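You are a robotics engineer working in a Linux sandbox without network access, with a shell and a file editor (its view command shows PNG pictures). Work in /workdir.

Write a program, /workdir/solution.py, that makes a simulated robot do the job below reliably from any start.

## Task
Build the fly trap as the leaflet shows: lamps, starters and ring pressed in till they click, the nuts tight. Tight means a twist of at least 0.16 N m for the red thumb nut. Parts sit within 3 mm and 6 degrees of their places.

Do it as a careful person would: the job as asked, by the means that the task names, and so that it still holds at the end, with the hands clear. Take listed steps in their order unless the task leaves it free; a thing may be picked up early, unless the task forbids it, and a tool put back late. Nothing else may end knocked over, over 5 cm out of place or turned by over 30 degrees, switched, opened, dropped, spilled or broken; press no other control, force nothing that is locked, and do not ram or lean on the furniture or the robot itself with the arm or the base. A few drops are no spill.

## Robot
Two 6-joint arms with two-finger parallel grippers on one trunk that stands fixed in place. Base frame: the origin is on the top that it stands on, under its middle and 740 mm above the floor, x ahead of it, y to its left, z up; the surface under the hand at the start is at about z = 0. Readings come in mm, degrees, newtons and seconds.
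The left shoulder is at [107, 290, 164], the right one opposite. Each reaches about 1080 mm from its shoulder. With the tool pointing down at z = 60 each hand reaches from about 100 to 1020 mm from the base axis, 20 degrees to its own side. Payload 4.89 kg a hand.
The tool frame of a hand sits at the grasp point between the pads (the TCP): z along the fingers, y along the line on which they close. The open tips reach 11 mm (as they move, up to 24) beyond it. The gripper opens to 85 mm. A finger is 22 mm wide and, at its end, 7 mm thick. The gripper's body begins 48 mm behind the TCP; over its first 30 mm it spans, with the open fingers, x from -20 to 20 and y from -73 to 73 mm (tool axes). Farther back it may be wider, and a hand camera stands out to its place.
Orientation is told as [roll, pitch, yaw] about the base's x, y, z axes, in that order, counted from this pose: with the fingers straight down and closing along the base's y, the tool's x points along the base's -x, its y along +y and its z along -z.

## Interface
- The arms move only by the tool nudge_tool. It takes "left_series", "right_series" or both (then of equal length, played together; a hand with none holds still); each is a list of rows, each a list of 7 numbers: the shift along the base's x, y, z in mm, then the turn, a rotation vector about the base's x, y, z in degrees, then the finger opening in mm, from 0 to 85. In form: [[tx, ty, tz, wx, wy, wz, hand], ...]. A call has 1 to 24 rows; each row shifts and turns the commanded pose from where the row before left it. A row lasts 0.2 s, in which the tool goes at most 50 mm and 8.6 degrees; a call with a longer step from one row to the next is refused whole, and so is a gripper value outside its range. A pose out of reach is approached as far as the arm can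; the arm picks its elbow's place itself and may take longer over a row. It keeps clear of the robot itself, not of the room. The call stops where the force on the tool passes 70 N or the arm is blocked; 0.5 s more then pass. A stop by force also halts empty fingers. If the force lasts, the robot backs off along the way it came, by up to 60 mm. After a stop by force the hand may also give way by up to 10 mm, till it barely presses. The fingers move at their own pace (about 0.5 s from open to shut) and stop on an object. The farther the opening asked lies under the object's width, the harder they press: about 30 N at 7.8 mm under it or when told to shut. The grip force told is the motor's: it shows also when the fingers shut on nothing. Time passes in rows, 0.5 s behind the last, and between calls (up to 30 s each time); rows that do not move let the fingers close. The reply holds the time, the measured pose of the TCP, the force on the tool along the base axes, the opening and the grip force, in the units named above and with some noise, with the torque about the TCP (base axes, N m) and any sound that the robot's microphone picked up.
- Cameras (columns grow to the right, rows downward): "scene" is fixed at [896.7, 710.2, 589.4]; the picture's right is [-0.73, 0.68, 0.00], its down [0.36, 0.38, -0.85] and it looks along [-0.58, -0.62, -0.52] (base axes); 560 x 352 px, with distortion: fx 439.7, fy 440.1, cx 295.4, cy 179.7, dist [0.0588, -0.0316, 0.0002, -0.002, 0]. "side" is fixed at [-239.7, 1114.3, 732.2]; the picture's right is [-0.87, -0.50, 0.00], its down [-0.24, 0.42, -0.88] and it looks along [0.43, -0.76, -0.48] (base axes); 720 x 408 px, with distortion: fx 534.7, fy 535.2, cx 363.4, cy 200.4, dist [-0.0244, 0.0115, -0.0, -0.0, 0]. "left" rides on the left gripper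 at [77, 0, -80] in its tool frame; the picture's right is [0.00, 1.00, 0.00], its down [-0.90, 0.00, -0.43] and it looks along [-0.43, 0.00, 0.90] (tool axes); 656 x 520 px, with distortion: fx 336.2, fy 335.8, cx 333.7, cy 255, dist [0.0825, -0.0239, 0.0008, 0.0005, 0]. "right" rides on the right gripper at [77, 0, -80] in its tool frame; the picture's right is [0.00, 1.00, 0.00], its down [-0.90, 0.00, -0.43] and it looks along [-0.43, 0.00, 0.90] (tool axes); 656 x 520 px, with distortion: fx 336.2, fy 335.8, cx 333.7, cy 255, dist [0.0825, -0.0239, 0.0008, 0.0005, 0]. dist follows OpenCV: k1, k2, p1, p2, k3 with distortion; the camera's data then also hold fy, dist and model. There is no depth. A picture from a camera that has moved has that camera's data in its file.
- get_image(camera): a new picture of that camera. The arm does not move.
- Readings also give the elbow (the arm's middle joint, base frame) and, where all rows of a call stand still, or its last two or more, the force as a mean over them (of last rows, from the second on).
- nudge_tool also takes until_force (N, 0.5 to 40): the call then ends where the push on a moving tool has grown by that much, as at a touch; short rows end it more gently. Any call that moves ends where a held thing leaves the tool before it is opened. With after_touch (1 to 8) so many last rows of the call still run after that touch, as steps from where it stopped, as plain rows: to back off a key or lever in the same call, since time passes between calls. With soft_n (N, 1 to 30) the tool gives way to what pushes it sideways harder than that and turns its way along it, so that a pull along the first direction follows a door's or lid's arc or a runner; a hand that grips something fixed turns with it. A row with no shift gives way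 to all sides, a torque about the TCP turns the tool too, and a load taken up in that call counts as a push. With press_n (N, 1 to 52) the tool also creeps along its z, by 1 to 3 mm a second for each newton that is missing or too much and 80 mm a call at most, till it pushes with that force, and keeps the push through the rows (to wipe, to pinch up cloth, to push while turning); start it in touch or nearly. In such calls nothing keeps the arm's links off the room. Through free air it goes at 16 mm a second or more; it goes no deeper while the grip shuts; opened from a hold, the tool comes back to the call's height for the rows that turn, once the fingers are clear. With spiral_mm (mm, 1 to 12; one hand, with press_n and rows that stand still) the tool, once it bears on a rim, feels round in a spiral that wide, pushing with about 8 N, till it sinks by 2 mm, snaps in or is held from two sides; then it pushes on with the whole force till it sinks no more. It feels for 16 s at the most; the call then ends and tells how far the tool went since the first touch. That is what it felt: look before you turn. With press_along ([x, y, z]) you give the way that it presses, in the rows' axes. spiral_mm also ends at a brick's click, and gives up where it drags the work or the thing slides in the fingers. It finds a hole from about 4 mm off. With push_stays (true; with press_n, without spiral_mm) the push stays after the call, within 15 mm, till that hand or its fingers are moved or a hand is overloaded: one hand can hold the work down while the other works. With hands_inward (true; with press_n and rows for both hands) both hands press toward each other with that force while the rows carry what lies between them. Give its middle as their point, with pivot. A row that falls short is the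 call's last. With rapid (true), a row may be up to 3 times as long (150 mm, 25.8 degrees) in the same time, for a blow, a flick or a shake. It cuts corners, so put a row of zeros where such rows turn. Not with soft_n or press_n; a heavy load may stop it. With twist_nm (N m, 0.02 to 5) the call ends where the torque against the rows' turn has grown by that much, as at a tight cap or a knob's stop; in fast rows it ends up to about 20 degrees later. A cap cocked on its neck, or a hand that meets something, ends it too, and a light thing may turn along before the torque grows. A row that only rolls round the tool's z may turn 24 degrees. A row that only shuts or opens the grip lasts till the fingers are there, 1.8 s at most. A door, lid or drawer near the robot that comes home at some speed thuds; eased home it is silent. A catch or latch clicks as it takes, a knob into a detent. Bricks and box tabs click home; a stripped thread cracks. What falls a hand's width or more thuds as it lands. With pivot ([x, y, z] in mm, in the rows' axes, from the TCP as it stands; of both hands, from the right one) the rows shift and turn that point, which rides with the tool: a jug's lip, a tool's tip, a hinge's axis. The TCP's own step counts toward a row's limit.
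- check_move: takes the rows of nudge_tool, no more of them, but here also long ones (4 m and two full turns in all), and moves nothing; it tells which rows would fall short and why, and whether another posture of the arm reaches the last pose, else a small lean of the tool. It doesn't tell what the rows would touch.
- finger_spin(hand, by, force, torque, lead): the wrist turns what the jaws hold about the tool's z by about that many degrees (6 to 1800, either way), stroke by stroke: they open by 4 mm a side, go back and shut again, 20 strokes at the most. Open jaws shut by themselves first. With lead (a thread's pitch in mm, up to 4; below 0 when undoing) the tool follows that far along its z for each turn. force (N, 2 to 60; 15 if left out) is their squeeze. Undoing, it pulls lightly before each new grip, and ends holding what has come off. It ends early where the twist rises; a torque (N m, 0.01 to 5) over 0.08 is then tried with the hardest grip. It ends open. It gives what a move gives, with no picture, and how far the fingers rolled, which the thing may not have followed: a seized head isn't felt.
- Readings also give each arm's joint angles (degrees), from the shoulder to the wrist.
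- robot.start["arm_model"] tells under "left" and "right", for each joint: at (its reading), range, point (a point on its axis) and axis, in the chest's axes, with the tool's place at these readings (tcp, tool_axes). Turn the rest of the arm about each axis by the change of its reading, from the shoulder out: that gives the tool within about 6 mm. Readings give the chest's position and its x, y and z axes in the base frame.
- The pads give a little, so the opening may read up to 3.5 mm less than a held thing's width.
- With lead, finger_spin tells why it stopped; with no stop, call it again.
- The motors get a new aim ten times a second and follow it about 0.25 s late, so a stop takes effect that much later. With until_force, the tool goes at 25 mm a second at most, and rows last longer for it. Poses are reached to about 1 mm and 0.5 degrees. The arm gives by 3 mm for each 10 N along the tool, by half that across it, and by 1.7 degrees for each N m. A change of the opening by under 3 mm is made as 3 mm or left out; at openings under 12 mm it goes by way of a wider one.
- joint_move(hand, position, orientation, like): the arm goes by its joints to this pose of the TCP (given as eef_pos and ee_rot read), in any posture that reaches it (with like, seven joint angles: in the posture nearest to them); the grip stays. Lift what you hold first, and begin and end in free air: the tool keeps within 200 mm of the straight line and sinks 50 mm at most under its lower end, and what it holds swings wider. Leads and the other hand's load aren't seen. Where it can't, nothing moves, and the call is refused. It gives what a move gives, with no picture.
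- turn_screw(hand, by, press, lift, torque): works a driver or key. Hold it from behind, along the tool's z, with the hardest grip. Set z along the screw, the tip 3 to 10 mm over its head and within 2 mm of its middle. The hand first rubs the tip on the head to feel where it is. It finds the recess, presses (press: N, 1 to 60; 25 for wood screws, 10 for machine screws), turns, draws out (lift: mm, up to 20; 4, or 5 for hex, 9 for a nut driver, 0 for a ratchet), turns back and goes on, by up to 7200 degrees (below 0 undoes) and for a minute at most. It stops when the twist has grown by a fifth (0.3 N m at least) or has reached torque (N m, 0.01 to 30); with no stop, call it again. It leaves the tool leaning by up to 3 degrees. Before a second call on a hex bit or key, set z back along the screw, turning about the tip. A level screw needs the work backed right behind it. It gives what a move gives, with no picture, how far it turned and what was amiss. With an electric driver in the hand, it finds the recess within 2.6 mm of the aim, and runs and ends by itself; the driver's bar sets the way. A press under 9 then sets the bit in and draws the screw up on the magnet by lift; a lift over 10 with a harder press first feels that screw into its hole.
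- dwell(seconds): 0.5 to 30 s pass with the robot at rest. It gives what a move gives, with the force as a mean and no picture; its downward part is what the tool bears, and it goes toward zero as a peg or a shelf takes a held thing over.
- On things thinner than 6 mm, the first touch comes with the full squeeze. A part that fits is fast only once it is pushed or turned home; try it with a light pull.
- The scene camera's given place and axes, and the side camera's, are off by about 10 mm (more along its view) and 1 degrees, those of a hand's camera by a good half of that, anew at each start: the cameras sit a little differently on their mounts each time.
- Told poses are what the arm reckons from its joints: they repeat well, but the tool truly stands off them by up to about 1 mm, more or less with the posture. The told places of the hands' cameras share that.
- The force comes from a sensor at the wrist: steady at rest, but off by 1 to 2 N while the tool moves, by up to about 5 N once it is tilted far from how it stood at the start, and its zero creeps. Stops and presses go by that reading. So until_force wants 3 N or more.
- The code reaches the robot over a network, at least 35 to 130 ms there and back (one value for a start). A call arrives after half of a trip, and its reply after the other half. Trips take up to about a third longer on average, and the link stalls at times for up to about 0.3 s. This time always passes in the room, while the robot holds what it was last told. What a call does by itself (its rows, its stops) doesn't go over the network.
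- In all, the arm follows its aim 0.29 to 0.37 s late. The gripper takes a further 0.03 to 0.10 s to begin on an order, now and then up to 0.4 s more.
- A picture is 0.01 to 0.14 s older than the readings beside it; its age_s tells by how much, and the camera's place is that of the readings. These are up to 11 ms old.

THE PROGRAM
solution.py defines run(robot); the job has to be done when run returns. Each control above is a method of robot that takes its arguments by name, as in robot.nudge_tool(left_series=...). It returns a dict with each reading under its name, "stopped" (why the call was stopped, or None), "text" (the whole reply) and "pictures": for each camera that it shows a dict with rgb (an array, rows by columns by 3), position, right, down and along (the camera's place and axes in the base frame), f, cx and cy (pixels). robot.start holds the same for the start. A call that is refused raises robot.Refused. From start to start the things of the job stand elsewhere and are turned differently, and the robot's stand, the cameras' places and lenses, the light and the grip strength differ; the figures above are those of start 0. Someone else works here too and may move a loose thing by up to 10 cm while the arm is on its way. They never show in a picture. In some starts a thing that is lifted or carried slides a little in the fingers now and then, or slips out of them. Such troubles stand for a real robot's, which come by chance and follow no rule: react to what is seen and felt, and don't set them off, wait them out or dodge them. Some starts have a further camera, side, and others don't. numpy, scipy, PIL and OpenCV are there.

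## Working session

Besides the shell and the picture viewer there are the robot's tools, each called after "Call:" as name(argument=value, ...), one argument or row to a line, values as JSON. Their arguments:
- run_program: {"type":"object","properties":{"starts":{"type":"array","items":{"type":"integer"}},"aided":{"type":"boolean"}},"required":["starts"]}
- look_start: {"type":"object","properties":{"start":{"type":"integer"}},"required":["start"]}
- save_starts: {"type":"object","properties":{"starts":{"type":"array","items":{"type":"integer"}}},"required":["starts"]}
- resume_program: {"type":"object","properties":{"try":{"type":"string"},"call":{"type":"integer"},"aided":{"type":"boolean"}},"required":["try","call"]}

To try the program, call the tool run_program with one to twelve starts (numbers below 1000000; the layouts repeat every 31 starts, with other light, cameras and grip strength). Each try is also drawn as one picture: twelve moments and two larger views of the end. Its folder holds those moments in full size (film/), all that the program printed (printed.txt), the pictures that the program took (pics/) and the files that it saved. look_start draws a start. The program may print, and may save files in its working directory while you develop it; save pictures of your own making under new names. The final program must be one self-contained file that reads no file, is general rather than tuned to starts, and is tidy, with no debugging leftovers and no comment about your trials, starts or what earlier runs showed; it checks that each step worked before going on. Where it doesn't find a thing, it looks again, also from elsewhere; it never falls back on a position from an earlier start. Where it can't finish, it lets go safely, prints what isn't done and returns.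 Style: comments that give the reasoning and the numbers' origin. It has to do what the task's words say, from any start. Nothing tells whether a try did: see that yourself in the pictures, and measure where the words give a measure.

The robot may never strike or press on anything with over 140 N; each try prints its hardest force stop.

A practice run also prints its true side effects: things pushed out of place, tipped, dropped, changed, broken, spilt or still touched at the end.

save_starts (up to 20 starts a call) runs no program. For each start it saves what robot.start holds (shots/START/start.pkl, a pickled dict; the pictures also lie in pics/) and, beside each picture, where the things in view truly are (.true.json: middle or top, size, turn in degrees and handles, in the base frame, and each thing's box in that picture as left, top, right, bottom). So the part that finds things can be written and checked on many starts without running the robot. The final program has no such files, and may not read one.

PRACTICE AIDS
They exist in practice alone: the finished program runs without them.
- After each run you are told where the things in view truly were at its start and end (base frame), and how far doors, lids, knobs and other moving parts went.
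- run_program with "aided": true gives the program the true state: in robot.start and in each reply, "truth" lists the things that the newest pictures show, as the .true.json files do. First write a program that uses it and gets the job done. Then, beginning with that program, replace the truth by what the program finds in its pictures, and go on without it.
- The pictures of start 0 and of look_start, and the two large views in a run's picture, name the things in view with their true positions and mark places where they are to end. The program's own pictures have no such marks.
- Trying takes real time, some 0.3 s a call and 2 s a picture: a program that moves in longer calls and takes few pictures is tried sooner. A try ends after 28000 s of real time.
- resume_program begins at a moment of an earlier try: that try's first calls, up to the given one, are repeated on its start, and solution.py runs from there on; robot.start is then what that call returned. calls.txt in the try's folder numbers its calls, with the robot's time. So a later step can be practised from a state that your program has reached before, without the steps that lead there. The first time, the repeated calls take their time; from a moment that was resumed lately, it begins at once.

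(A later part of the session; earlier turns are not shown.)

Call:
run_program(
  starts=[1,2,3,4,5,6,7,8,9,10,11,13],
  aided=true,
)

```text
start 1: the program ran to its end; ended at 213 s after 128 calls; force stops 0; side effects: none; picture: runs/024_start1/film.png
truly, at the start (base frame, mm): wide grille middle [477.0, 237.0, 59.0], turned -90.0 degrees; narrow grille middle [405.0, 298.0, 59.0], turned -90.0 degrees; wide grille middle [513.0, 237.0, 59.0], turned -90.0 degrees; narrow grille middle [404.0, 176.0, 59.0], turned -90.0 degrees; yellow trap card middle [441.0, 237.0, 59.0], turned -90.0 degrees; grooved post middle [336.0, 314.0, 72.0], turned -92.0 degrees; grooved post middle [335.0, 278.0, 72.0], turned -92.0 degrees; grooved post middle [333.0, 242.0, 72.0], turned -92.0 degrees; grooved post middle [332.0, 206.0, 72.0], turned -92.0 degrees; fly trap roof middle [449.0, -337.0, 12.0], turned -94.0 degrees; orange catch tray middle [207.0, -54.0, 10.0], turned 8.0 degrees; blue lamp middle [232.0, 153.0, 8.0], turned 10.0 degrees; lamp starter middle [665.0, 101.0, 11.0], turned -82.0 degrees; blue lamp middle [521.0, 9.0, 8.0], turned -64.0 degrees; lamp starter middle [127.0, 305.0, 11.0], turned 23.0 degrees; red thumb nut middle [203.0, -248.0, 8.0], turned 140.0 degrees
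truly, at the end (base frame, mm): wide grille middle [477.0, 237.0, 59.0], turned -90.0 degrees; narrow grille middle [405.0, 298.0, 59.0], turned -90.0 degrees; wide grille middle [513.0, 237.0, 59.0], turned -90.0 degrees; narrow grille middle [404.0, 176.0, 59.0], turned -90.0 degrees; yellow trap card middle [441.0, 237.0, 59.0], turned -90.0 degrees; grooved post middle [336.0, 314.0, 72.0], turned -92.0 degrees; grooved post middle [335.0, 278.0, 72.0], turned -92.0 degrees; grooved post middle [333.0, 242.0, 72.0], turned -92.0 degrees; grooved post middle [332.0, 206.0, 72.0], turned -92.0 degrees; fly trap roof middle [449.0, -337.0, 12.0], turned -94.0 degrees; orange catch tray middle [333.0, -50.0, 16.0], turned -90.0 degrees; blue lamp middle [367.0, -23.0, 86.0], turned 90.0 degrees; lamp starter middle [665.0, 101.0, 11.0], turned -82.0 degrees; blue lamp middle [569.0, -54.0, 8.0], turned -86.0 degrees; lamp starter middle [127.0, 305.0, 11.0], turned 23.0 degrees; red thumb nut middle [203.0, -248.0, 8.0], turned 140.0 degrees
lamp: the lamp is not where it was
CRASH

start 2: the program ran to its end; ended at 2 s after 2 calls; force stops 0; side effects: none; picture: runs/024_start2/film.png
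truly, at the start (base frame, mm): wide grille middle [467.0, 373.0, 59.0], turned -92.0 degrees; narrow grille middle [396.0, 436.0, 59.0], turned -92.0 degrees; wide grille middle [503.0, 372.0, 59.0], turned -92.0 degrees; narrow grille middle [393.0, 314.0, 59.0], turned -92.0 degrees; yellow trap card middle [431.0, 374.0, 59.0], turned -92.0 degrees; grooved post middle [332.0, 476.0, 72.0], turned -90.0 degrees; grooved post middle [332.0, 440.0, 72.0], turned -90.0 degrees; grooved post middle [332.0, 404.0, 72.0], turned -90.0 degrees; grooved post middle [332.0, 368.0, 72.0], turned -90.0 degrees; fly trap roof middle [425.0, -267.0, 12.0], turned -90.0 degrees; orange catch tray middle [177.0, -25.0, 10.0], turned -89.0 degrees; blue lamp middle [479.0, 551.0, 8.0], turned 115.0 degrees; lamp starter middle [307.0, 573.0, 11.0], turned -154.0 degrees; blue lamp middle [611.0, 130.0, 8.0], turned 24.0 degrees; lamp starter middle [237.0, 245.0, 11.0], turned -168.0 degrees; red thumb nut middle [422.0, -411.0, 8.0], turned 178.0 degrees
truly, at the end (base frame, mm): wide grille middle [467.0, 373.0, 59.0], turned -92.0 degrees; narrow grille middle [396.0, 436.0, 59.0], turned -92.0 degrees; wide grille middle [503.0, 372.0, 59.0], turned -92.0 degrees; narrow grille middle [393.0, 314.0, 59.0], turned -92.0 degrees; yellow trap card middle [431.0, 374.0, 59.0], turned -92.0 degrees; grooved post middle [332.0, 476.0, 72.0], turned -90.0 degrees; grooved post middle [332.0, 440.0, 72.0], turned -90.0 degrees; grooved post middle [332.0, 404.0, 72.0], turned -90.0 degrees; grooved post middle [332.0, 368.0, 72.0], turned -90.0 degrees; fly trap roof middle [425.0, -267.0, 12.0], turned -90.0 degrees; orange catch tray middle [177.0, -25.0, 10.0], turned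 -89.0 degrees; blue lamp middle [479.0, 551.0, 8.0], turned 115.0 degrees; lamp starter middle [307.0, 573.0, 11.0], turned -154.0 degrees; blue lamp middle [611.0, 130.0, 8.0], turned 24.0 degrees; lamp starter middle [237.0, 245.0, 11.0], turned -168.0 degrees; red thumb nut middle [422.0, -411.0, 8.0], turned 178.0 degrees
Stopped: the base is nowhere to be seen. Not done: tray, lamp, lamp, starter, starter, card, post, post, post, post, wide grille, wide grille, narrow grille, narrow grille, roof, nut, nut, nut, nut, ring.

start 3: the program ran to its end; ended at 130 s after 68 calls; force stops 0; side effects: none; picture: runs/024_start3/film.png
truly, at the start (base frame, mm): wide grille middle [492.0, 232.0, 59.0], turned -91.0 degrees; narrow grille middle [421.0, 295.0, 59.0], turned -91.0 degrees; wide grille middle [528.0, 232.0, 59.0], turned -91.0 degrees; narrow grille middle [419.0, 173.0, 59.0], turned -91.0 degrees; yellow trap card middle [456.0, 233.0, 59.0], turned -91.0 degrees; grooved post middle [358.0, 351.0, 72.0], turned -94.0 degrees; grooved post middle [355.0, 315.0, 72.0], turned -94.0 degrees; grooved post middle [353.0, 279.0, 72.0], turned -94.0 degrees; grooved post middle [351.0, 243.0, 72.0], turned -94.0 degrees; fly trap roof middle [465.0, -325.0, 12.0], turned -90.0 degrees; orange catch tray middle [124.0, -250.0, 10.0], turned -30.0 degrees; blue lamp middle [145.0, -57.0, 8.0], turned -87.0 degrees; lamp starter middle [515.0, 54.0, 11.0], turned 58.0 degrees; blue lamp middle [137.0, 261.0, 8.0], turned 119.0 degrees; lamp starter middle [251.0, 85.0, 11.0], turned -21.0 degrees; red thumb nut middle [223.0, -316.0, 8.0], turned 148.0 degrees
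truly, at the end (base frame, mm): wide grille middle [492.0, 232.0, 59.0], turned -91.0 degrees; narrow grille middle [421.0, 295.0, 59.0], turned -91.0 degrees; wide grille middle [528.0, 232.0, 59.0], turned -91.0 degrees; narrow grille middle [419.0, 173.0, 59.0], turned -91.0 degrees; yellow trap card middle [456.0, 233.0, 59.0], turned -91.0 degrees; grooved post middle [358.0, 351.0, 72.0], turned -94.0 degrees; grooved post middle [355.0, 315.0, 72.0], turned -94.0 degrees; grooved post middle [353.0, 279.0, 72.0], turned -94.0 degrees; grooved post middle [351.0, 243.0, 72.0], turned -94.0 degrees; fly trap roof middle [465.0, -325.0, 12.0], turned -90.0 degrees; orange catch tray middle [83.0, -240.0, 10.0], turned -30.0 degrees; blue lamp middle [120.0, -96.0, 8.0], turned 34.0 degrees; lamp starter middle [515.0, 54.0, 11.0], turned 58.0 degrees; blue lamp middle [137.0, 261.0, 8.0], turned 119.0 degrees; lamp starter middle [251.0, 85.0, 11.0], turned -21.0 degrees; red thumb nut middle [223.0, -316.0, 8.0], turned 148.0 degrees
CRASH

start 4: the program ran to its end; ended at 227 s after 133 calls; force stops 0; side effects: none; picture: runs/024_start4/film.png
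truly, at the start (base frame, mm): wide grille middle [538.0, 331.0, 59.0], turned -63.0 degrees; narrow grille middle [446.0, 354.0, 59.0], turned -63.0 degrees; wide grille middle [570.0, 348.0, 59.0], turned -63.0 degrees; narrow grille middle [501.0, 245.0, 59.0], turned -63.0 degrees; yellow trap card middle [506.0, 315.0, 59.0], turned -63.0 degrees; grooved post middle [353.0, 447.0, 72.0], turned -90.0 degrees; grooved post middle [353.0, 411.0, 72.0], turned -90.0 degrees; grooved post middle [353.0, 375.0, 72.0], turned -90.0 degrees; grooved post middle [353.0, 339.0, 72.0], turned -90.0 degrees; fly trap roof middle [452.0, -193.0, 12.0], turned -90.0 degrees; orange catch tray middle [172.0, 87.0, 10.0], turned 37.0 degrees; blue lamp middle [220.0, 278.0, 8.0], turned 171.0 degrees; lamp starter middle [544.0, 144.0, 11.0], turned -29.0 degrees; blue lamp middle [286.0, 244.0, 8.0], turned 5.0 degrees; lamp starter middle [97.0, 224.0, 11.0], turned -124.0 degrees; red thumb nut middle [282.0, -183.0, 8.0], turned 106.0 degrees
truly, at the end (base frame, mm): wide grille middle [538.0, 331.0, 59.0], turned -63.0 degrees; narrow grille middle [446.0, 354.0, 59.0], turned -63.0 degrees; wide grille middle [570.0, 348.0, 59.0], turned -63.0 degrees; narrow grille middle [501.0, 245.0, 59.0], turned -63.0 degrees; yellow trap card middle [506.0, 315.0, 59.0], turned -63.0 degrees; grooved post middle [353.0, 447.0, 72.0], turned -90.0 degrees; grooved post middle [353.0, 411.0, 72.0], turned -90.0 degrees; grooved post middle [353.0, 375.0, 72.0], turned -90.0 degrees; grooved post middle [353.0, 339.0, 72.0], turned -90.0 degrees; fly trap roof middle [452.0, -193.0, 12.0], turned -90.0 degrees; orange catch tray middle [333.0, 50.0, 16.0], turned -90.0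 degrees; blue lamp middle [220.0, 277.0, 8.0], turned 169.0 degrees; lamp starter middle [544.0, 144.0, 11.0], turned -29.0 degrees; blue lamp middle [367.0, 77.0, 86.0], turned 90.0 degrees; lamp starter middle [97.0, 224.0, 11.0], turned -124.0 degrees; red thumb nut middle [282.0, -183.0, 8.0], turned 106.0 degrees
lamp: the lamp slipped out of the fingers
CRASH

start 5: the program ran to its end; ended at 330 s after 184 calls; force stops 0; side effects: none; picture: runs/024_start5/film.png
truly, at the start (base frame, mm): wide grille middle [511.0, 168.0, 59.0], turned -97.0 degrees; narrow grille middle [447.0, 237.0, 59.0], turned -97.0 degrees; wide grille middle [547.0, 164.0, 59.0], turned -97.0 degrees; narrow grille middle [433.0, 116.0, 59.0], turned -97.0 degrees; yellow trap card middle [476.0, 173.0, 59.0], turned -97.0 degrees; grooved post middle [370.0, 292.0, 72.0], turned -94.0 degrees; grooved post middle [368.0, 256.0, 72.0], turned -94.0 degrees; grooved post middle [365.0, 220.0, 72.0], turned -94.0 degrees; grooved post middle [362.0, 184.0, 72.0], turned -94.0 degrees; fly trap roof middle [465.0, -425.0, 12.0], turned -90.0 degrees; orange catch tray middle [122.0, -235.0, 10.0], turned -172.0 degrees; blue lamp middle [86.0, 161.0, 8.0], turned 105.0 degrees; lamp starter middle [236.0, -110.0, 11.0], turned 40.0 degrees; blue lamp middle [101.0, -90.0, 8.0], turned -66.0 degrees; lamp starter middle [258.0, 266.0, 11.0], turned -161.0 degrees; red thumb nut middle [285.0, -467.0, 8.0], turned -13.0 degrees
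truly, at the end (base frame, mm): wide grille middle [511.0, 168.0, 59.0], turned -97.0 degrees; narrow grille middle [447.0, 237.0, 59.0], turned -97.0 degrees; wide grille middle [547.0, 164.0, 59.0], turned -97.0 degrees; narrow grille middle [433.0, 116.0, 59.0], turned -97.0 degrees; yellow trap card middle [476.0, 173.0, 59.0], turned -97.0 degrees; grooved post middle [370.0, 292.0, 72.0], turned -94.0 degrees; grooved post middle [368.0, 256.0, 72.0], turned -94.0 degrees; grooved post middle [365.0, 220.0, 72.0], turned -94.0 degrees; grooved post middle [362.0, 184.0, 72.0], turned -94.0 degrees; fly trap roof middle [465.0, -425.0, 12.0], turned -90.0 degrees; orange catch tray middle [333.0, -148.0, 16.0], turned -90.0 degrees; blue lamp middle [367.0, -175.0, 86.0], turned 90.0 degrees; lamp starter middle [272.0, 39.0, 11.0], turned 167.0 degrees; blue lamp middle [367.0, -121.0, 86.0], turned -90.0 degrees; lamp starter middle [258.0, 266.0, 11.0], turned -161.0 degrees; red thumb nut middle [285.0, -467.0, 8.0], turned -13.0 degrees
starter: the starter is not where it was
CRASH

start 6: the program ran to its end; ended at 1329 s after 784 calls; force stops 0; side effects: none; picture: runs/024_start6/film.png
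truly, at the start (base frame, mm): wide grille middle [553.0, 216.0, 59.0], turned -117.0 degrees; narrow grille middle [516.0, 303.0, 59.0], turned -117.0 degrees; wide grille middle [585.0, 200.0, 59.0], turned -117.0 degrees; narrow grille middle [461.0, 194.0, 59.0], turned -117.0 degrees; yellow trap card middle [521.0, 232.0, 59.0], turned -117.0 degrees; grooved post middle [318.0, 322.0, 72.0], turned -81.0 degrees; grooved post middle [324.0, 286.0, 72.0], turned -81.0 degrees; grooved post middle [329.0, 251.0, 72.0], turned -81.0 degrees; grooved post middle [335.0, 215.0, 72.0], turned -81.0 degrees; fly trap roof middle [454.0, -349.0, 12.0], turned -91.0 degrees; orange catch tray middle [285.0, -304.0, 10.0], turned -160.0 degrees; blue lamp middle [204.0, 24.0, 8.0], turned 86.0 degrees; lamp starter middle [155.0, 270.0, 11.0], turned 117.0 degrees; blue lamp middle [407.0, 472.0, 8.0], turned -89.0 degrees; lamp starter middle [204.0, -176.0, 11.0], turned -136.0 degrees; red thumb nut middle [201.0, -487.0, 8.0], turned 133.0 degrees
truly, at the end (base frame, mm): wide grille middle [428.0, -49.0, 98.0], turned -90.0 degrees; narrow grille middle [375.0, 44.0, 98.0], turned 180.0 degrees; wide grille middle [323.0, -49.0, 98.0], turned -90.0 degrees; narrow grille middle [375.0, -141.0, 98.0], turned 0.0 degrees; yellow trap card middle [403.0, -50.0, 86.0], turned 90.0 degrees; grooved post middle [322.0, -142.0, 97.0], turned 180.0 degrees; grooved post middle [322.0, 44.0, 97.0], turned -90.0 degrees; grooved post middle [428.0, -142.0, 97.0], turned 178.0 degrees; grooved post middle [428.0, 44.0, 97.0], turned -178.0 degrees; fly trap roof middle [375.0, -49.0, 165.0], turned 90.0 degrees; orange catch tray middle [331.0, -49.0, 16.0], turned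 -90.0 degrees; blue lamp middle [367.0, -22.0, 86.0], turned 90.0 degrees; lamp starter middle [367.0, 17.0, 55.0], turned 1.0 degrees; blue lamp middle [367.0, -76.0, 86.0], turned -90.0 degrees; lamp starter middle [367.0, -115.0, 55.0], turned 1.0 degrees; red thumb nut middle [322.0, -142.0, 171.0], turned 43.0 degrees
wide grille: the wide grille does not go in
ring: the fingers did not close on the ring
ring: the fingers did not close on the ring
ring: the fingers did not close on the ring
ring: the fingers did not close on the ring
ring: the fingers did not close on the ring
ring: the fingers did not close on the ring
ring: the fingers did not close on the ring
ring: the fingers did not close on the ring
Stopped: the ring did not go in within 8 tries. Not done: ring.

start 7: the program ran to its end; ended at 404 s after 222 calls; force stops 0; side effects: none; picture: runs/024_start7/film.png
truly, at the start (base frame, mm): wide grille middle [598.0, 189.0, 59.0], turned -86.0 degrees; narrow grille middle [522.0, 244.0, 59.0], turned -86.0 degrees; wide grille middle [634.0, 191.0, 59.0], turned -86.0 degrees; narrow grille middle [531.0, 122.0, 59.0], turned -86.0 degrees; yellow trap card middle [562.0, 186.0, 59.0], turned -86.0 degrees; grooved post middle [410.0, 312.0, 72.0], turned -96.0 degrees; grooved post middle [406.0, 277.0, 72.0], turned -96.0 degrees; grooved post middle [402.0, 241.0, 72.0], turned -96.0 degrees; grooved post middle [398.0, 205.0, 72.0], turned -96.0 degrees; fly trap roof middle [465.0, -325.0, 12.0], turned -90.0 degrees; orange catch tray middle [262.0, -287.0, 10.0], turned 27.0 degrees; blue lamp middle [361.0, 455.0, 8.0], turned -110.0 degrees; lamp starter middle [189.0, 70.0, 11.0], turned -78.0 degrees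; blue lamp middle [99.0, 245.0, 8.0], turned -38.0 degrees; lamp starter middle [147.0, 332.0, 11.0], turned -134.0 degrees; red thumb nut middle [322.0, -412.0, 8.0], turned 70.0 degrees
truly, at the end (base frame, mm): wide grille middle [598.0, 189.0, 59.0], turned -86.0 degrees; narrow grille middle [522.0, 244.0, 59.0], turned -86.0 degrees; wide grille middle [634.0, 191.0, 59.0], turned -86.0 degrees; narrow grille middle [531.0, 122.0, 59.0], turned -86.0 degrees; yellow trap card middle [562.0, 186.0, 59.0], turned -86.0 degrees; grooved post middle [410.0, 312.0, 72.0], turned -96.0 degrees; grooved post middle [406.0, 277.0, 72.0], turned -96.0 degrees; grooved post middle [402.0, 241.0, 72.0], turned -96.0 degrees; grooved post middle [398.0, 205.0, 72.0], turned -96.0 degrees; fly trap roof middle [465.0, -325.0, 12.0], turned -90.0 degrees; orange catch tray middle [333.0, -50.0, 16.0], turned -90.0 degrees; blue lamp middle [367.0, -23.0, 86.0], turned -90.0 degrees; lamp starter middle [367.0, 16.0, 55.0], turned 179.0 degrees; blue lamp middle [367.0, -77.0, 86.0], turned 90.0 degrees; lamp starter middle [150.0, 324.0, 11.0], turned -53.0 degrees; red thumb nut middle [322.0, -412.0, 8.0], turned 70.0 degrees
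CRASH

start 8: the program ran to its end; ended at 230 s after 139 calls; force stops 0; side effects: none; picture: runs/024_start8/film.png
truly, at the start (base frame, mm): wide grille middle [544.0, 329.0, 59.0], turned -83.0 degrees; narrow grille middle [466.0, 381.0, 59.0], turned -83.0 degrees; wide grille middle [580.0, 333.0, 59.0], turned -83.0 degrees; narrow grille middle [480.0, 260.0, 59.0], turned -83.0 degrees; yellow trap card middle [509.0, 325.0, 59.0], turned -83.0 degrees; grooved post middle [346.0, 456.0, 72.0], turned -87.0 degrees; grooved post middle [348.0, 420.0, 72.0], turned -87.0 degrees; grooved post middle [349.0, 384.0, 72.0], turned -87.0 degrees; grooved post middle [351.0, 348.0, 72.0], turned -87.0 degrees; fly trap roof middle [399.0, -225.0, 12.0], turned -82.0 degrees; orange catch tray middle [160.0, -74.0, 10.0], turned -174.0 degrees; blue lamp middle [359.0, 184.0, 8.0], turned -98.0 degrees; lamp starter middle [124.0, 143.0, 11.0], turned 32.0 degrees; blue lamp middle [209.0, 65.0, 8.0], turned 149.0 degrees; lamp starter middle [280.0, 259.0, 11.0], turned -145.0 degrees; red thumb nut middle [247.0, -237.0, 8.0], turned 86.0 degrees
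truly, at the end (base frame, mm): wide grille middle [544.0, 329.0, 59.0], turned -83.0 degrees; narrow grille middle [466.0, 381.0, 59.0], turned -83.0 degrees; wide grille middle [580.0, 333.0, 59.0], turned -83.0 degrees; narrow grille middle [480.0, 260.0, 59.0], turned -83.0 degrees; yellow trap card middle [509.0, 325.0, 59.0], turned -83.0 degrees; grooved post middle [346.0, 456.0, 72.0], turned -87.0 degrees; grooved post middle [348.0, 420.0, 72.0], turned -87.0 degrees; grooved post middle [349.0, 384.0, 72.0], turned -87.0 degrees; grooved post middle [351.0, 348.0, 72.0], turned -87.0 degrees; fly trap roof middle [399.0, -225.0, 12.0], turned -82.0 degrees; orange catch tray middle [333.0, 50.0, 16.0], turned -90.0 degrees; blue lamp middle [327.0, 192.0, 8.0], turned -98.0 degrees; lamp starter middle [124.0, 143.0, 11.0], turned 32.0 degrees; blue lamp middle [367.0, 77.0, 86.0], turned 90.0 degrees; lamp starter middle [280.0, 259.0, 11.0], turned -145.0 degrees; red thumb nut middle [247.0, -237.0, 8.0], turned 86.0 degrees
CRASH

start 9: the program ran to its end; ended at 133 s after 71 calls; force stops 0; side effects: none; picture: runs/024_start9/film.png
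truly, at the start (base frame, mm): wide grille middle [490.0, 176.0, 59.0], turned -90.0 degrees; narrow grille middle [418.0, 237.0, 59.0], turned -90.0 degrees; wide grille middle [526.0, 176.0, 59.0], turned -90.0 degrees; narrow grille middle [418.0, 115.0, 59.0], turned -90.0 degrees; yellow trap card middle [454.0, 176.0, 59.0], turned -90.0 degrees; grooved post middle [362.0, 311.0, 72.0], turned -95.0 degrees; grooved post middle [358.0, 276.0, 72.0], turned -95.0 degrees; grooved post middle [355.0, 240.0, 72.0], turned -95.0 degrees; grooved post middle [352.0, 204.0, 72.0], turned -95.0 degrees; fly trap roof middle [465.0, -375.0, 12.0], turned -90.0 degrees; orange catch tray middle [240.0, -356.0, 10.0], turned -87.0 degrees; blue lamp middle [267.0, -64.0, 8.0], turned 159.0 degrees; lamp starter middle [126.0, 132.0, 11.0], turned -48.0 degrees; blue lamp middle [268.0, 57.0, 8.0], turned -19.0 degrees; lamp starter middle [503.0, -26.0, 11.0], turned 2.0 degrees; red thumb nut middle [296.0, -266.0, 8.0], turned 52.0 degrees
truly, at the end (base frame, mm): wide grille middle [490.0, 176.0, 59.0], turned -90.0 degrees; narrow grille middle [418.0, 237.0, 59.0], turned -90.0 degrees; wide grille middle [526.0, 176.0, 59.0], turned -90.0 degrees; narrow grille middle [418.0, 115.0, 59.0], turned -90.0 degrees; yellow trap card middle [454.0, 176.0, 59.0], turned -90.0 degrees; grooved post middle [362.0, 311.0, 72.0], turned -95.0 degrees; grooved post middle [358.0, 276.0, 72.0], turned -95.0 degrees; grooved post middle [355.0, 240.0, 72.0], turned -95.0 degrees; grooved post middle [352.0, 204.0, 72.0], turned -95.0 degrees; fly trap roof middle [465.0, -375.0, 12.0], turned -90.0 degrees; orange catch tray middle [200.0, -335.0, 10.0], turned -87.0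 degrees; blue lamp middle [187.0, 36.0, 8.0], turned 159.0 degrees; lamp starter middle [126.0, 132.0, 11.0], turned -48.0 degrees; blue lamp middle [268.0, 57.0, 8.0], turned -19.0 degrees; lamp starter middle [503.0, -26.0, 11.0], turned 2.0 degrees; red thumb nut middle [296.0, -266.0, 8.0], turned 52.0 degrees
CRASH

start 10: the program ran to its end; ended at 171 s after 91 calls; force stops 0; side effects: none; picture: runs/024_start10/film.png
truly, at the start (base frame, mm): wide grille middle [465.0, 223.0, 59.0], turned -91.0 degrees; narrow grille middle [394.0, 286.0, 59.0], turned -91.0 degrees; wide grille middle [501.0, 222.0, 59.0], turned -91.0 degrees; narrow grille middle [392.0, 164.0, 59.0], turned -91.0 degrees; yellow trap card middle [429.0, 224.0, 59.0], turned -91.0 degrees; grooved post middle [335.0, 340.0, 72.0], turned -90.0 degrees; grooved post middle [335.0, 304.0, 72.0], turned -90.0 degrees; grooved post middle [335.0, 268.0, 72.0], turned -90.0 degrees; grooved post middle [335.0, 232.0, 72.0], turned -90.0 degrees; fly trap roof middle [452.0, -377.0, 12.0], turned -86.0 degrees; orange catch tray middle [100.0, -129.0, 10.0], turned -136.0 degrees; blue lamp middle [180.0, 62.0, 8.0], turned 6.0 degrees; lamp starter middle [231.0, -20.0, 11.0], turned 91.0 degrees; blue lamp middle [632.0, 142.0, 8.0], turned -161.0 degrees; lamp starter middle [564.0, 165.0, 11.0], turned -69.0 degrees; red thumb nut middle [219.0, -69.0, 8.0], turned -68.0 degrees
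truly, at the end (base frame, mm): wide grille middle [465.0, 223.0, 59.0], turned -91.0 degrees; narrow grille middle [394.0, 286.0, 59.0], turned -91.0 degrees; wide grille middle [501.0, 222.0, 59.0], turned -91.0 degrees; narrow grille middle [392.0, 164.0, 59.0], turned -91.0 degrees; yellow trap card middle [429.0, 224.0, 59.0], turned -91.0 degrees; grooved post middle [335.0, 340.0, 72.0], turned -90.0 degrees; grooved post middle [335.0, 304.0, 72.0], turned -90.0 degrees; grooved post middle [335.0, 268.0, 72.0], turned -90.0 degrees; grooved post middle [335.0, 232.0, 72.0], turned -90.0 degrees; fly trap roof middle [452.0, -377.0, 12.0], turned -86.0 degrees; orange catch tray middle [93.0, -135.0, 10.0], turned -136.0 degrees; blue lamp middle [180.0, 62.0, 8.0], turned 6.0 degrees; lamp starter middle [250.0, 80.0, 11.0], turned 1.0 degrees; blue lamp middle [632.0, 142.0, 8.0], turned -161.0 degrees; lamp starter middle [564.0, 165.0, 11.0], turned -69.0 degrees; red thumb nut middle [219.0, -149.0, 8.0], turned -69.0 degrees
CRASH

start 11: the program ran to its end; ended at 516 s after 282 calls; force stops 0; side effects: none; picture: runs/024_start11/film.png
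truly, at the start (base frame, mm): wide grille middle [496.0, 221.0, 59.0], turned -105.0 degrees; narrow grille middle [443.0, 299.0, 59.0], turned -105.0 degrees; wide grille middle [531.0, 212.0, 59.0], turned -105.0 degrees; narrow grille middle [410.0, 182.0, 59.0], turned -105.0 degrees; yellow trap card middle [461.0, 231.0, 59.0], turned -105.0 degrees; grooved post middle [329.0, 329.0, 72.0], turned -89.0 degrees; grooved post middle [330.0, 293.0, 72.0], turned -89.0 degrees; grooved post middle [330.0, 257.0, 72.0], turned -89.0 degrees; grooved post middle [331.0, 221.0, 72.0], turned -89.0 degrees; fly trap roof middle [434.0, -295.0, 12.0], turned -91.0 degrees; orange catch tray middle [416.0, -548.0, 10.0], turned 70.0 degrees; blue lamp middle [397.0, 411.0, 8.0], turned -82.0 degrees; lamp starter middle [58.0, 165.0, 11.0], turned -144.0 degrees; blue lamp middle [197.0, 12.0, 8.0], turned 175.0 degrees; lamp starter middle [156.0, 371.0, 11.0], turned 80.0 degrees; red thumb nut middle [190.0, -530.0, 8.0], turned -31.0 degrees
truly, at the end (base frame, mm): wide grille middle [496.0, 221.0, 59.0], turned -105.0 degrees; narrow grille middle [443.0, 299.0, 59.0], turned -105.0 degrees; wide grille middle [531.0, 212.0, 59.0], turned -105.0 degrees; narrow grille middle [410.0, 182.0, 59.0], turned -105.0 degrees; yellow trap card middle [461.0, 231.0, 59.0], turned -105.0 degrees; grooved post middle [329.0, 329.0, 72.0], turned -89.0 degrees; grooved post middle [330.0, 293.0, 72.0], turned -89.0 degrees; grooved post middle [330.0, 257.0, 72.0], turned -89.0 degrees; grooved post middle [331.0, 221.0, 72.0], turned -89.0 degrees; fly trap roof middle [434.0, -295.0, 12.0], turned -91.0 degrees; orange catch tray middle [333.0, -50.0, 16.0],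 turned -90.0 degrees; blue lamp middle [367.0, -77.0, 86.0], turned -90.0 degrees; lamp starter middle [58.0, 165.0, 11.0], turned -144.0 degrees; blue lamp middle [367.0, -23.0, 86.0], turned 90.0 degrees; lamp starter middle [156.0, 371.0, 11.0], turned 80.0 degrees; red thumb nut middle [190.0, -530.0, 8.0], turned -31.0 degrees
starter: the fingers did not close on the starter
starter: the fingers did not close on the starter
starter: the fingers did not close on the starter
starter: the fingers did not close on the starter
starter: the fingers did not close on the starter
starter: the fingers did not close on the starter
starter: the fingers did not close on the starter
starter: the fingers did not close on the starter
Stopped: the starter did not go in within 8 tries. Not done: starter, starter, card, post, post, post, post, wide grille, wide grille, narrow grille, narrow grille, roof, nut, nut, nut, nut, ring.

start 13: the program ran to its end; ended at 151 s after 68 calls; force stops 0; side effects: none; picture: runs/024_start13/film.png
truly, at the start (base frame, mm): wide grille middle [423.0, 259.0, 59.0], turned -85.0 degrees; narrow grille middle [346.0, 314.0, 59.0], turned -85.0 degrees; wide grille middle [459.0, 262.0, 59.0], turned -85.0 degrees; narrow grille middle [356.0, 192.0, 59.0], turned -85.0 degrees; yellow trap card middle [387.0, 256.0, 59.0], turned -85.0 degrees; grooved post middle [272.0, 394.0, 72.0], turned -90.0 degrees; grooved post middle [272.0, 358.0, 72.0], turned -90.0 degrees; grooved post middle [272.0, 322.0, 72.0], turned -90.0 degrees; grooved post middle [272.0, 286.0, 72.0], turned -90.0 degrees; fly trap roof middle [411.0, -261.0, 12.0], turned -89.0 degrees; orange catch tray middle [52.0, -292.0, 10.0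], turned 82.0 degrees; blue lamp middle [171.0, 94.0, 8.0], turned 137.0 degrees; lamp starter middle [519.0, 243.0, 11.0], turned -33.0 degrees; blue lamp middle [169.0, -23.0, 8.0], turned -97.0 degrees; lamp starter middle [18.0, 175.0, 11.0], turned -93.0 degrees; red thumb nut middle [219.0, -98.0, 8.0], turned 13.0 degrees
truly, at the end (base frame, mm): wide grille middle [423.0, 259.0, 59.0], turned -85.0 degrees; narrow grille middle [346.0, 314.0, 59.0], turned -85.0 degrees; wide grille middle [459.0, 262.0, 59.0], turned -85.0 degrees; narrow grille middle [356.0, 192.0, 59.0], turned -85.0 degrees; yellow trap card middle [387.0, 256.0, 59.0], turned -85.0 degrees; grooved post middle [272.0, 394.0, 72.0], turned -90.0 degrees; grooved post middle [272.0, 358.0, 72.0], turned -90.0 degrees; grooved post middle [272.0, 322.0, 72.0], turned -90.0 degrees; grooved post middle [272.0, 286.0, 72.0], turned -90.0 degrees; fly trap roof middle [411.0, -261.0, 12.0], turned -89.0 degrees; orange catch tray middle [52.0, -292.0, 10.0], turned 82.0 degrees; blue lamp middle [171.0, 94.0, 8.0], turned 137.0 degrees; lamp starter middle [519.0, 243.0, 11.0], turned -33.0 degrees; blue lamp middle [110.0, -103.0, 8.0], turned -97.0 degrees; lamp starter middle [18.0, 175.0, 11.0], turned -93.0 degrees; red thumb nut middle [219.0, -98.0, 8.0], turned 13.0 degrees
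tray: the tray can't be got out from where it lies
tray: the tray can't be got out from where it lies
tray: the tray can't be got out from where it lies
tray: the tray can't be got out from where it lies
tray: the tray can't be got out from where it lies
tray: the tray can't be got out from where it lies
tray: the tray can't be got out from where it lies
tray: the tray can't be got out from where it lies
Stopped: the tray did not go in within 8 tries. Not done: tray, lamp, lamp, starter, starter, card, post, post, post, post, wide grille, wide grille, narrow grille, narrow grille, roof, nut, nut, nut, nut, ring.
```

```bash
cd /workdir; ls; ls runs | tail -20; wc -l src/*.py; tail -5 tmp/load.txt; nproc; free -g
```

```text
dev
pics
runs
shots
solution.py
src
start0
tmp
016_start0
017_start0
018_start0
019_start0
020_start0
021_start0
022_start0
023_start0
024_start1
024_start10
024_start11
024_start13
024_start2
024_start3
024_start4
024_start5
024_start6
024_start7
024_start8
024_start9
   136 src/a_geometry.py
   286 src/b_edges.py
   131 src/c_shapes.py
   115 src/d_body.py
   163 src/e_arms.py
   179 src/f_paths.py
   157 src/g_finding.py
   153 src/h_survey.py
    98 src/i_holds.py
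   186 src/j_picking.py
    74 src/k_watching.py
   202 src/l_seating.py
   125 src/m_clearing.py
   151 src/n_job.py
  2156 total
09:14:22 0.24 0.11 0.26 2/130 5068 Mem: 3984 434 3593 13 162 3550
09:15:22 0.09 0.09 0.24 2/131 5075 Mem: 3984 430 3599 13 156 3554
09:16:22 0.03 0.07 0.22 2/131 5081 Mem: 3984 433 3595 13 158 3551
09:17:22 0.01 0.05 0.21 2/127 5087 Mem: 3984 330 3695 13 165 3654
09:18:22 0.06 0.06 0.19 1/126 5232 Mem: 3984 410 3360 13 440 3574
2
               total        used        free      shared  buff/cache   available
Mem:               3           0           3           0           0           3
Swap:              0           0           0
```

```bash
cd /workdir; for s in 1 3 4; do echo "=== $s"; tail -25 runs/024_start$s/log.txt; done
```

```text
=== 1
    return _insist(shop,seat,logged,*a)
  File "solution.py", line 2148, in insist
    find_again(shop, strayed)
    ~~~~~~~~~~^^^^^^^^^^^^^^^
  File "solution.py", line 2293, in wrapper
    r=fn(*a,**k)
  File "solution.py", line 2021, in find_again
    for shot in itertools.chain(nearby, (view(shop, arm, eye) for arm, eye in lookouts(shop))):
                ~~~~~~~~~~~~~~~^^^^^^^^^^^^^^^^^^^^^^^^^^^^^^^^^^^^^^^^^^^^^^^^^^^^^^^^^^^^^^^
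  File "solution.py", line 2017, in <genexpr>
    nearby = (close_look(shop, [(x, y, 60)], [azimuth, azimuth + 45, azimuth - 45], (10, 25), (380, 460))
              ~~~~~~~~~~^^^^^^^^^^^^^^^^^^^^^^^^^^^^^^^^^^^^^^^^^^^^^^^^^^^^^^^^^^^^^^^^^^^^^^^^^^^^^^^^^
  File "solution.py", line 1329, in close_look
    if blinds.hide(eye[:3, 3], points).any(0).mean() < 0.2:
       ~~~~~~~~~~~^^^^^^^^^^^^^^^^^^^^
  File "solution.py", line 108, in hide
    way = self.local(points) - start
          ~~~~~~~~~~^^^^^^^^
  File "solution.py", line 103, in local
    return (points[None] - self.middles[:, None]) @ self.axes
            ~~~~~~^^^^^^
TypeError: list indices must be integers or slices, not NoneType

[128 213s c20] PRINT CRASH
[128 213s c20] END real 326
=== 3
    ~~~~~~~~~~^^^^^^^^^^^^^^^^^^^^^^^^^^^^^^^^^^^^^^^^^^^^^^^^^^^^^^^
  File "solution.py", line 2007, in move_aside
    find_again(shop, thing)
    ~~~~~~~~~~^^^^^^^^^^^^^
  File "solution.py", line 2293, in wrapper
    r=fn(*a,**k)
  File "solution.py", line 2021, in find_again
    for shot in itertools.chain(nearby, (view(shop, arm, eye) for arm, eye in lookouts(shop))):
                ~~~~~~~~~~~~~~~^^^^^^^^^^^^^^^^^^^^^^^^^^^^^^^^^^^^^^^^^^^^^^^^^^^^^^^^^^^^^^^
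  File "solution.py", line 2017, in <genexpr>
    nearby = (close_look(shop, [(x, y, 60)], [azimuth, azimuth + 45, azimuth - 45], (10, 25), (380, 460))
              ~~~~~~~~~~^^^^^^^^^^^^^^^^^^^^^^^^^^^^^^^^^^^^^^^^^^^^^^^^^^^^^^^^^^^^^^^^^^^^^^^^^^^^^^^^^
  File "solution.py", line 1329, in close_look
    if blinds.hide(eye[:3, 3], points).any(0).mean() < 0.2:
       ~~~~~~~~~~~^^^^^^^^^^^^^^^^^^^^
  File "solution.py", line 108, in hide
    way = self.local(points) - start
          ~~~~~~~~~~^^^^^^^^
  File "solution.py", line 103, in local
    return (points[None] - self.middles[:, None]) @ self.axes
            ~~~~~~^^^^^^
TypeError: list indices must be integers or slices, not NoneType

[68 130s c16] PRINT CRASH
[68 130s c16] END real 195
=== 4
    return _insist(shop,seat,logged,*a)
  File "solution.py", line 2148, in insist
    find_again(shop, strayed)
    ~~~~~~~~~~^^^^^^^^^^^^^^^
  File "solution.py", line 2293, in wrapper
    r=fn(*a,**k)
  File "solution.py", line 2021, in find_again
    for shot in itertools.chain(nearby, (view(shop, arm, eye) for arm, eye in lookouts(shop))):
                ~~~~~~~~~~~~~~~^^^^^^^^^^^^^^^^^^^^^^^^^^^^^^^^^^^^^^^^^^^^^^^^^^^^^^^^^^^^^^^
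  File "solution.py", line 2017, in <genexpr>
    nearby = (close_look(shop, [(x, y, 60)], [azimuth, azimuth + 45, azimuth - 45], (10, 25), (380, 460))
              ~~~~~~~~~~^^^^^^^^^^^^^^^^^^^^^^^^^^^^^^^^^^^^^^^^^^^^^^^^^^^^^^^^^^^^^^^^^^^^^^^^^^^^^^^^^
  File "solution.py", line 1329, in close_look
    if blinds.hide(eye[:3, 3], points).any(0).mean() < 0.2:
       ~~~~~~~~~~~^^^^^^^^^^^^^^^^^^^^
  File "solution.py", line 108, in hide
    way = self.local(points) - start
          ~~~~~~~~~~^^^^^^^^
  File "solution.py", line 103, in local
    return (points[None] - self.middles[:, None]) @ self.axes
            ~~~~~~^^^^^^
TypeError: list indices must be integers or slices, not NoneType

[133 227s c18] PRINT CRASH
[133 227s c18] END real 354
```

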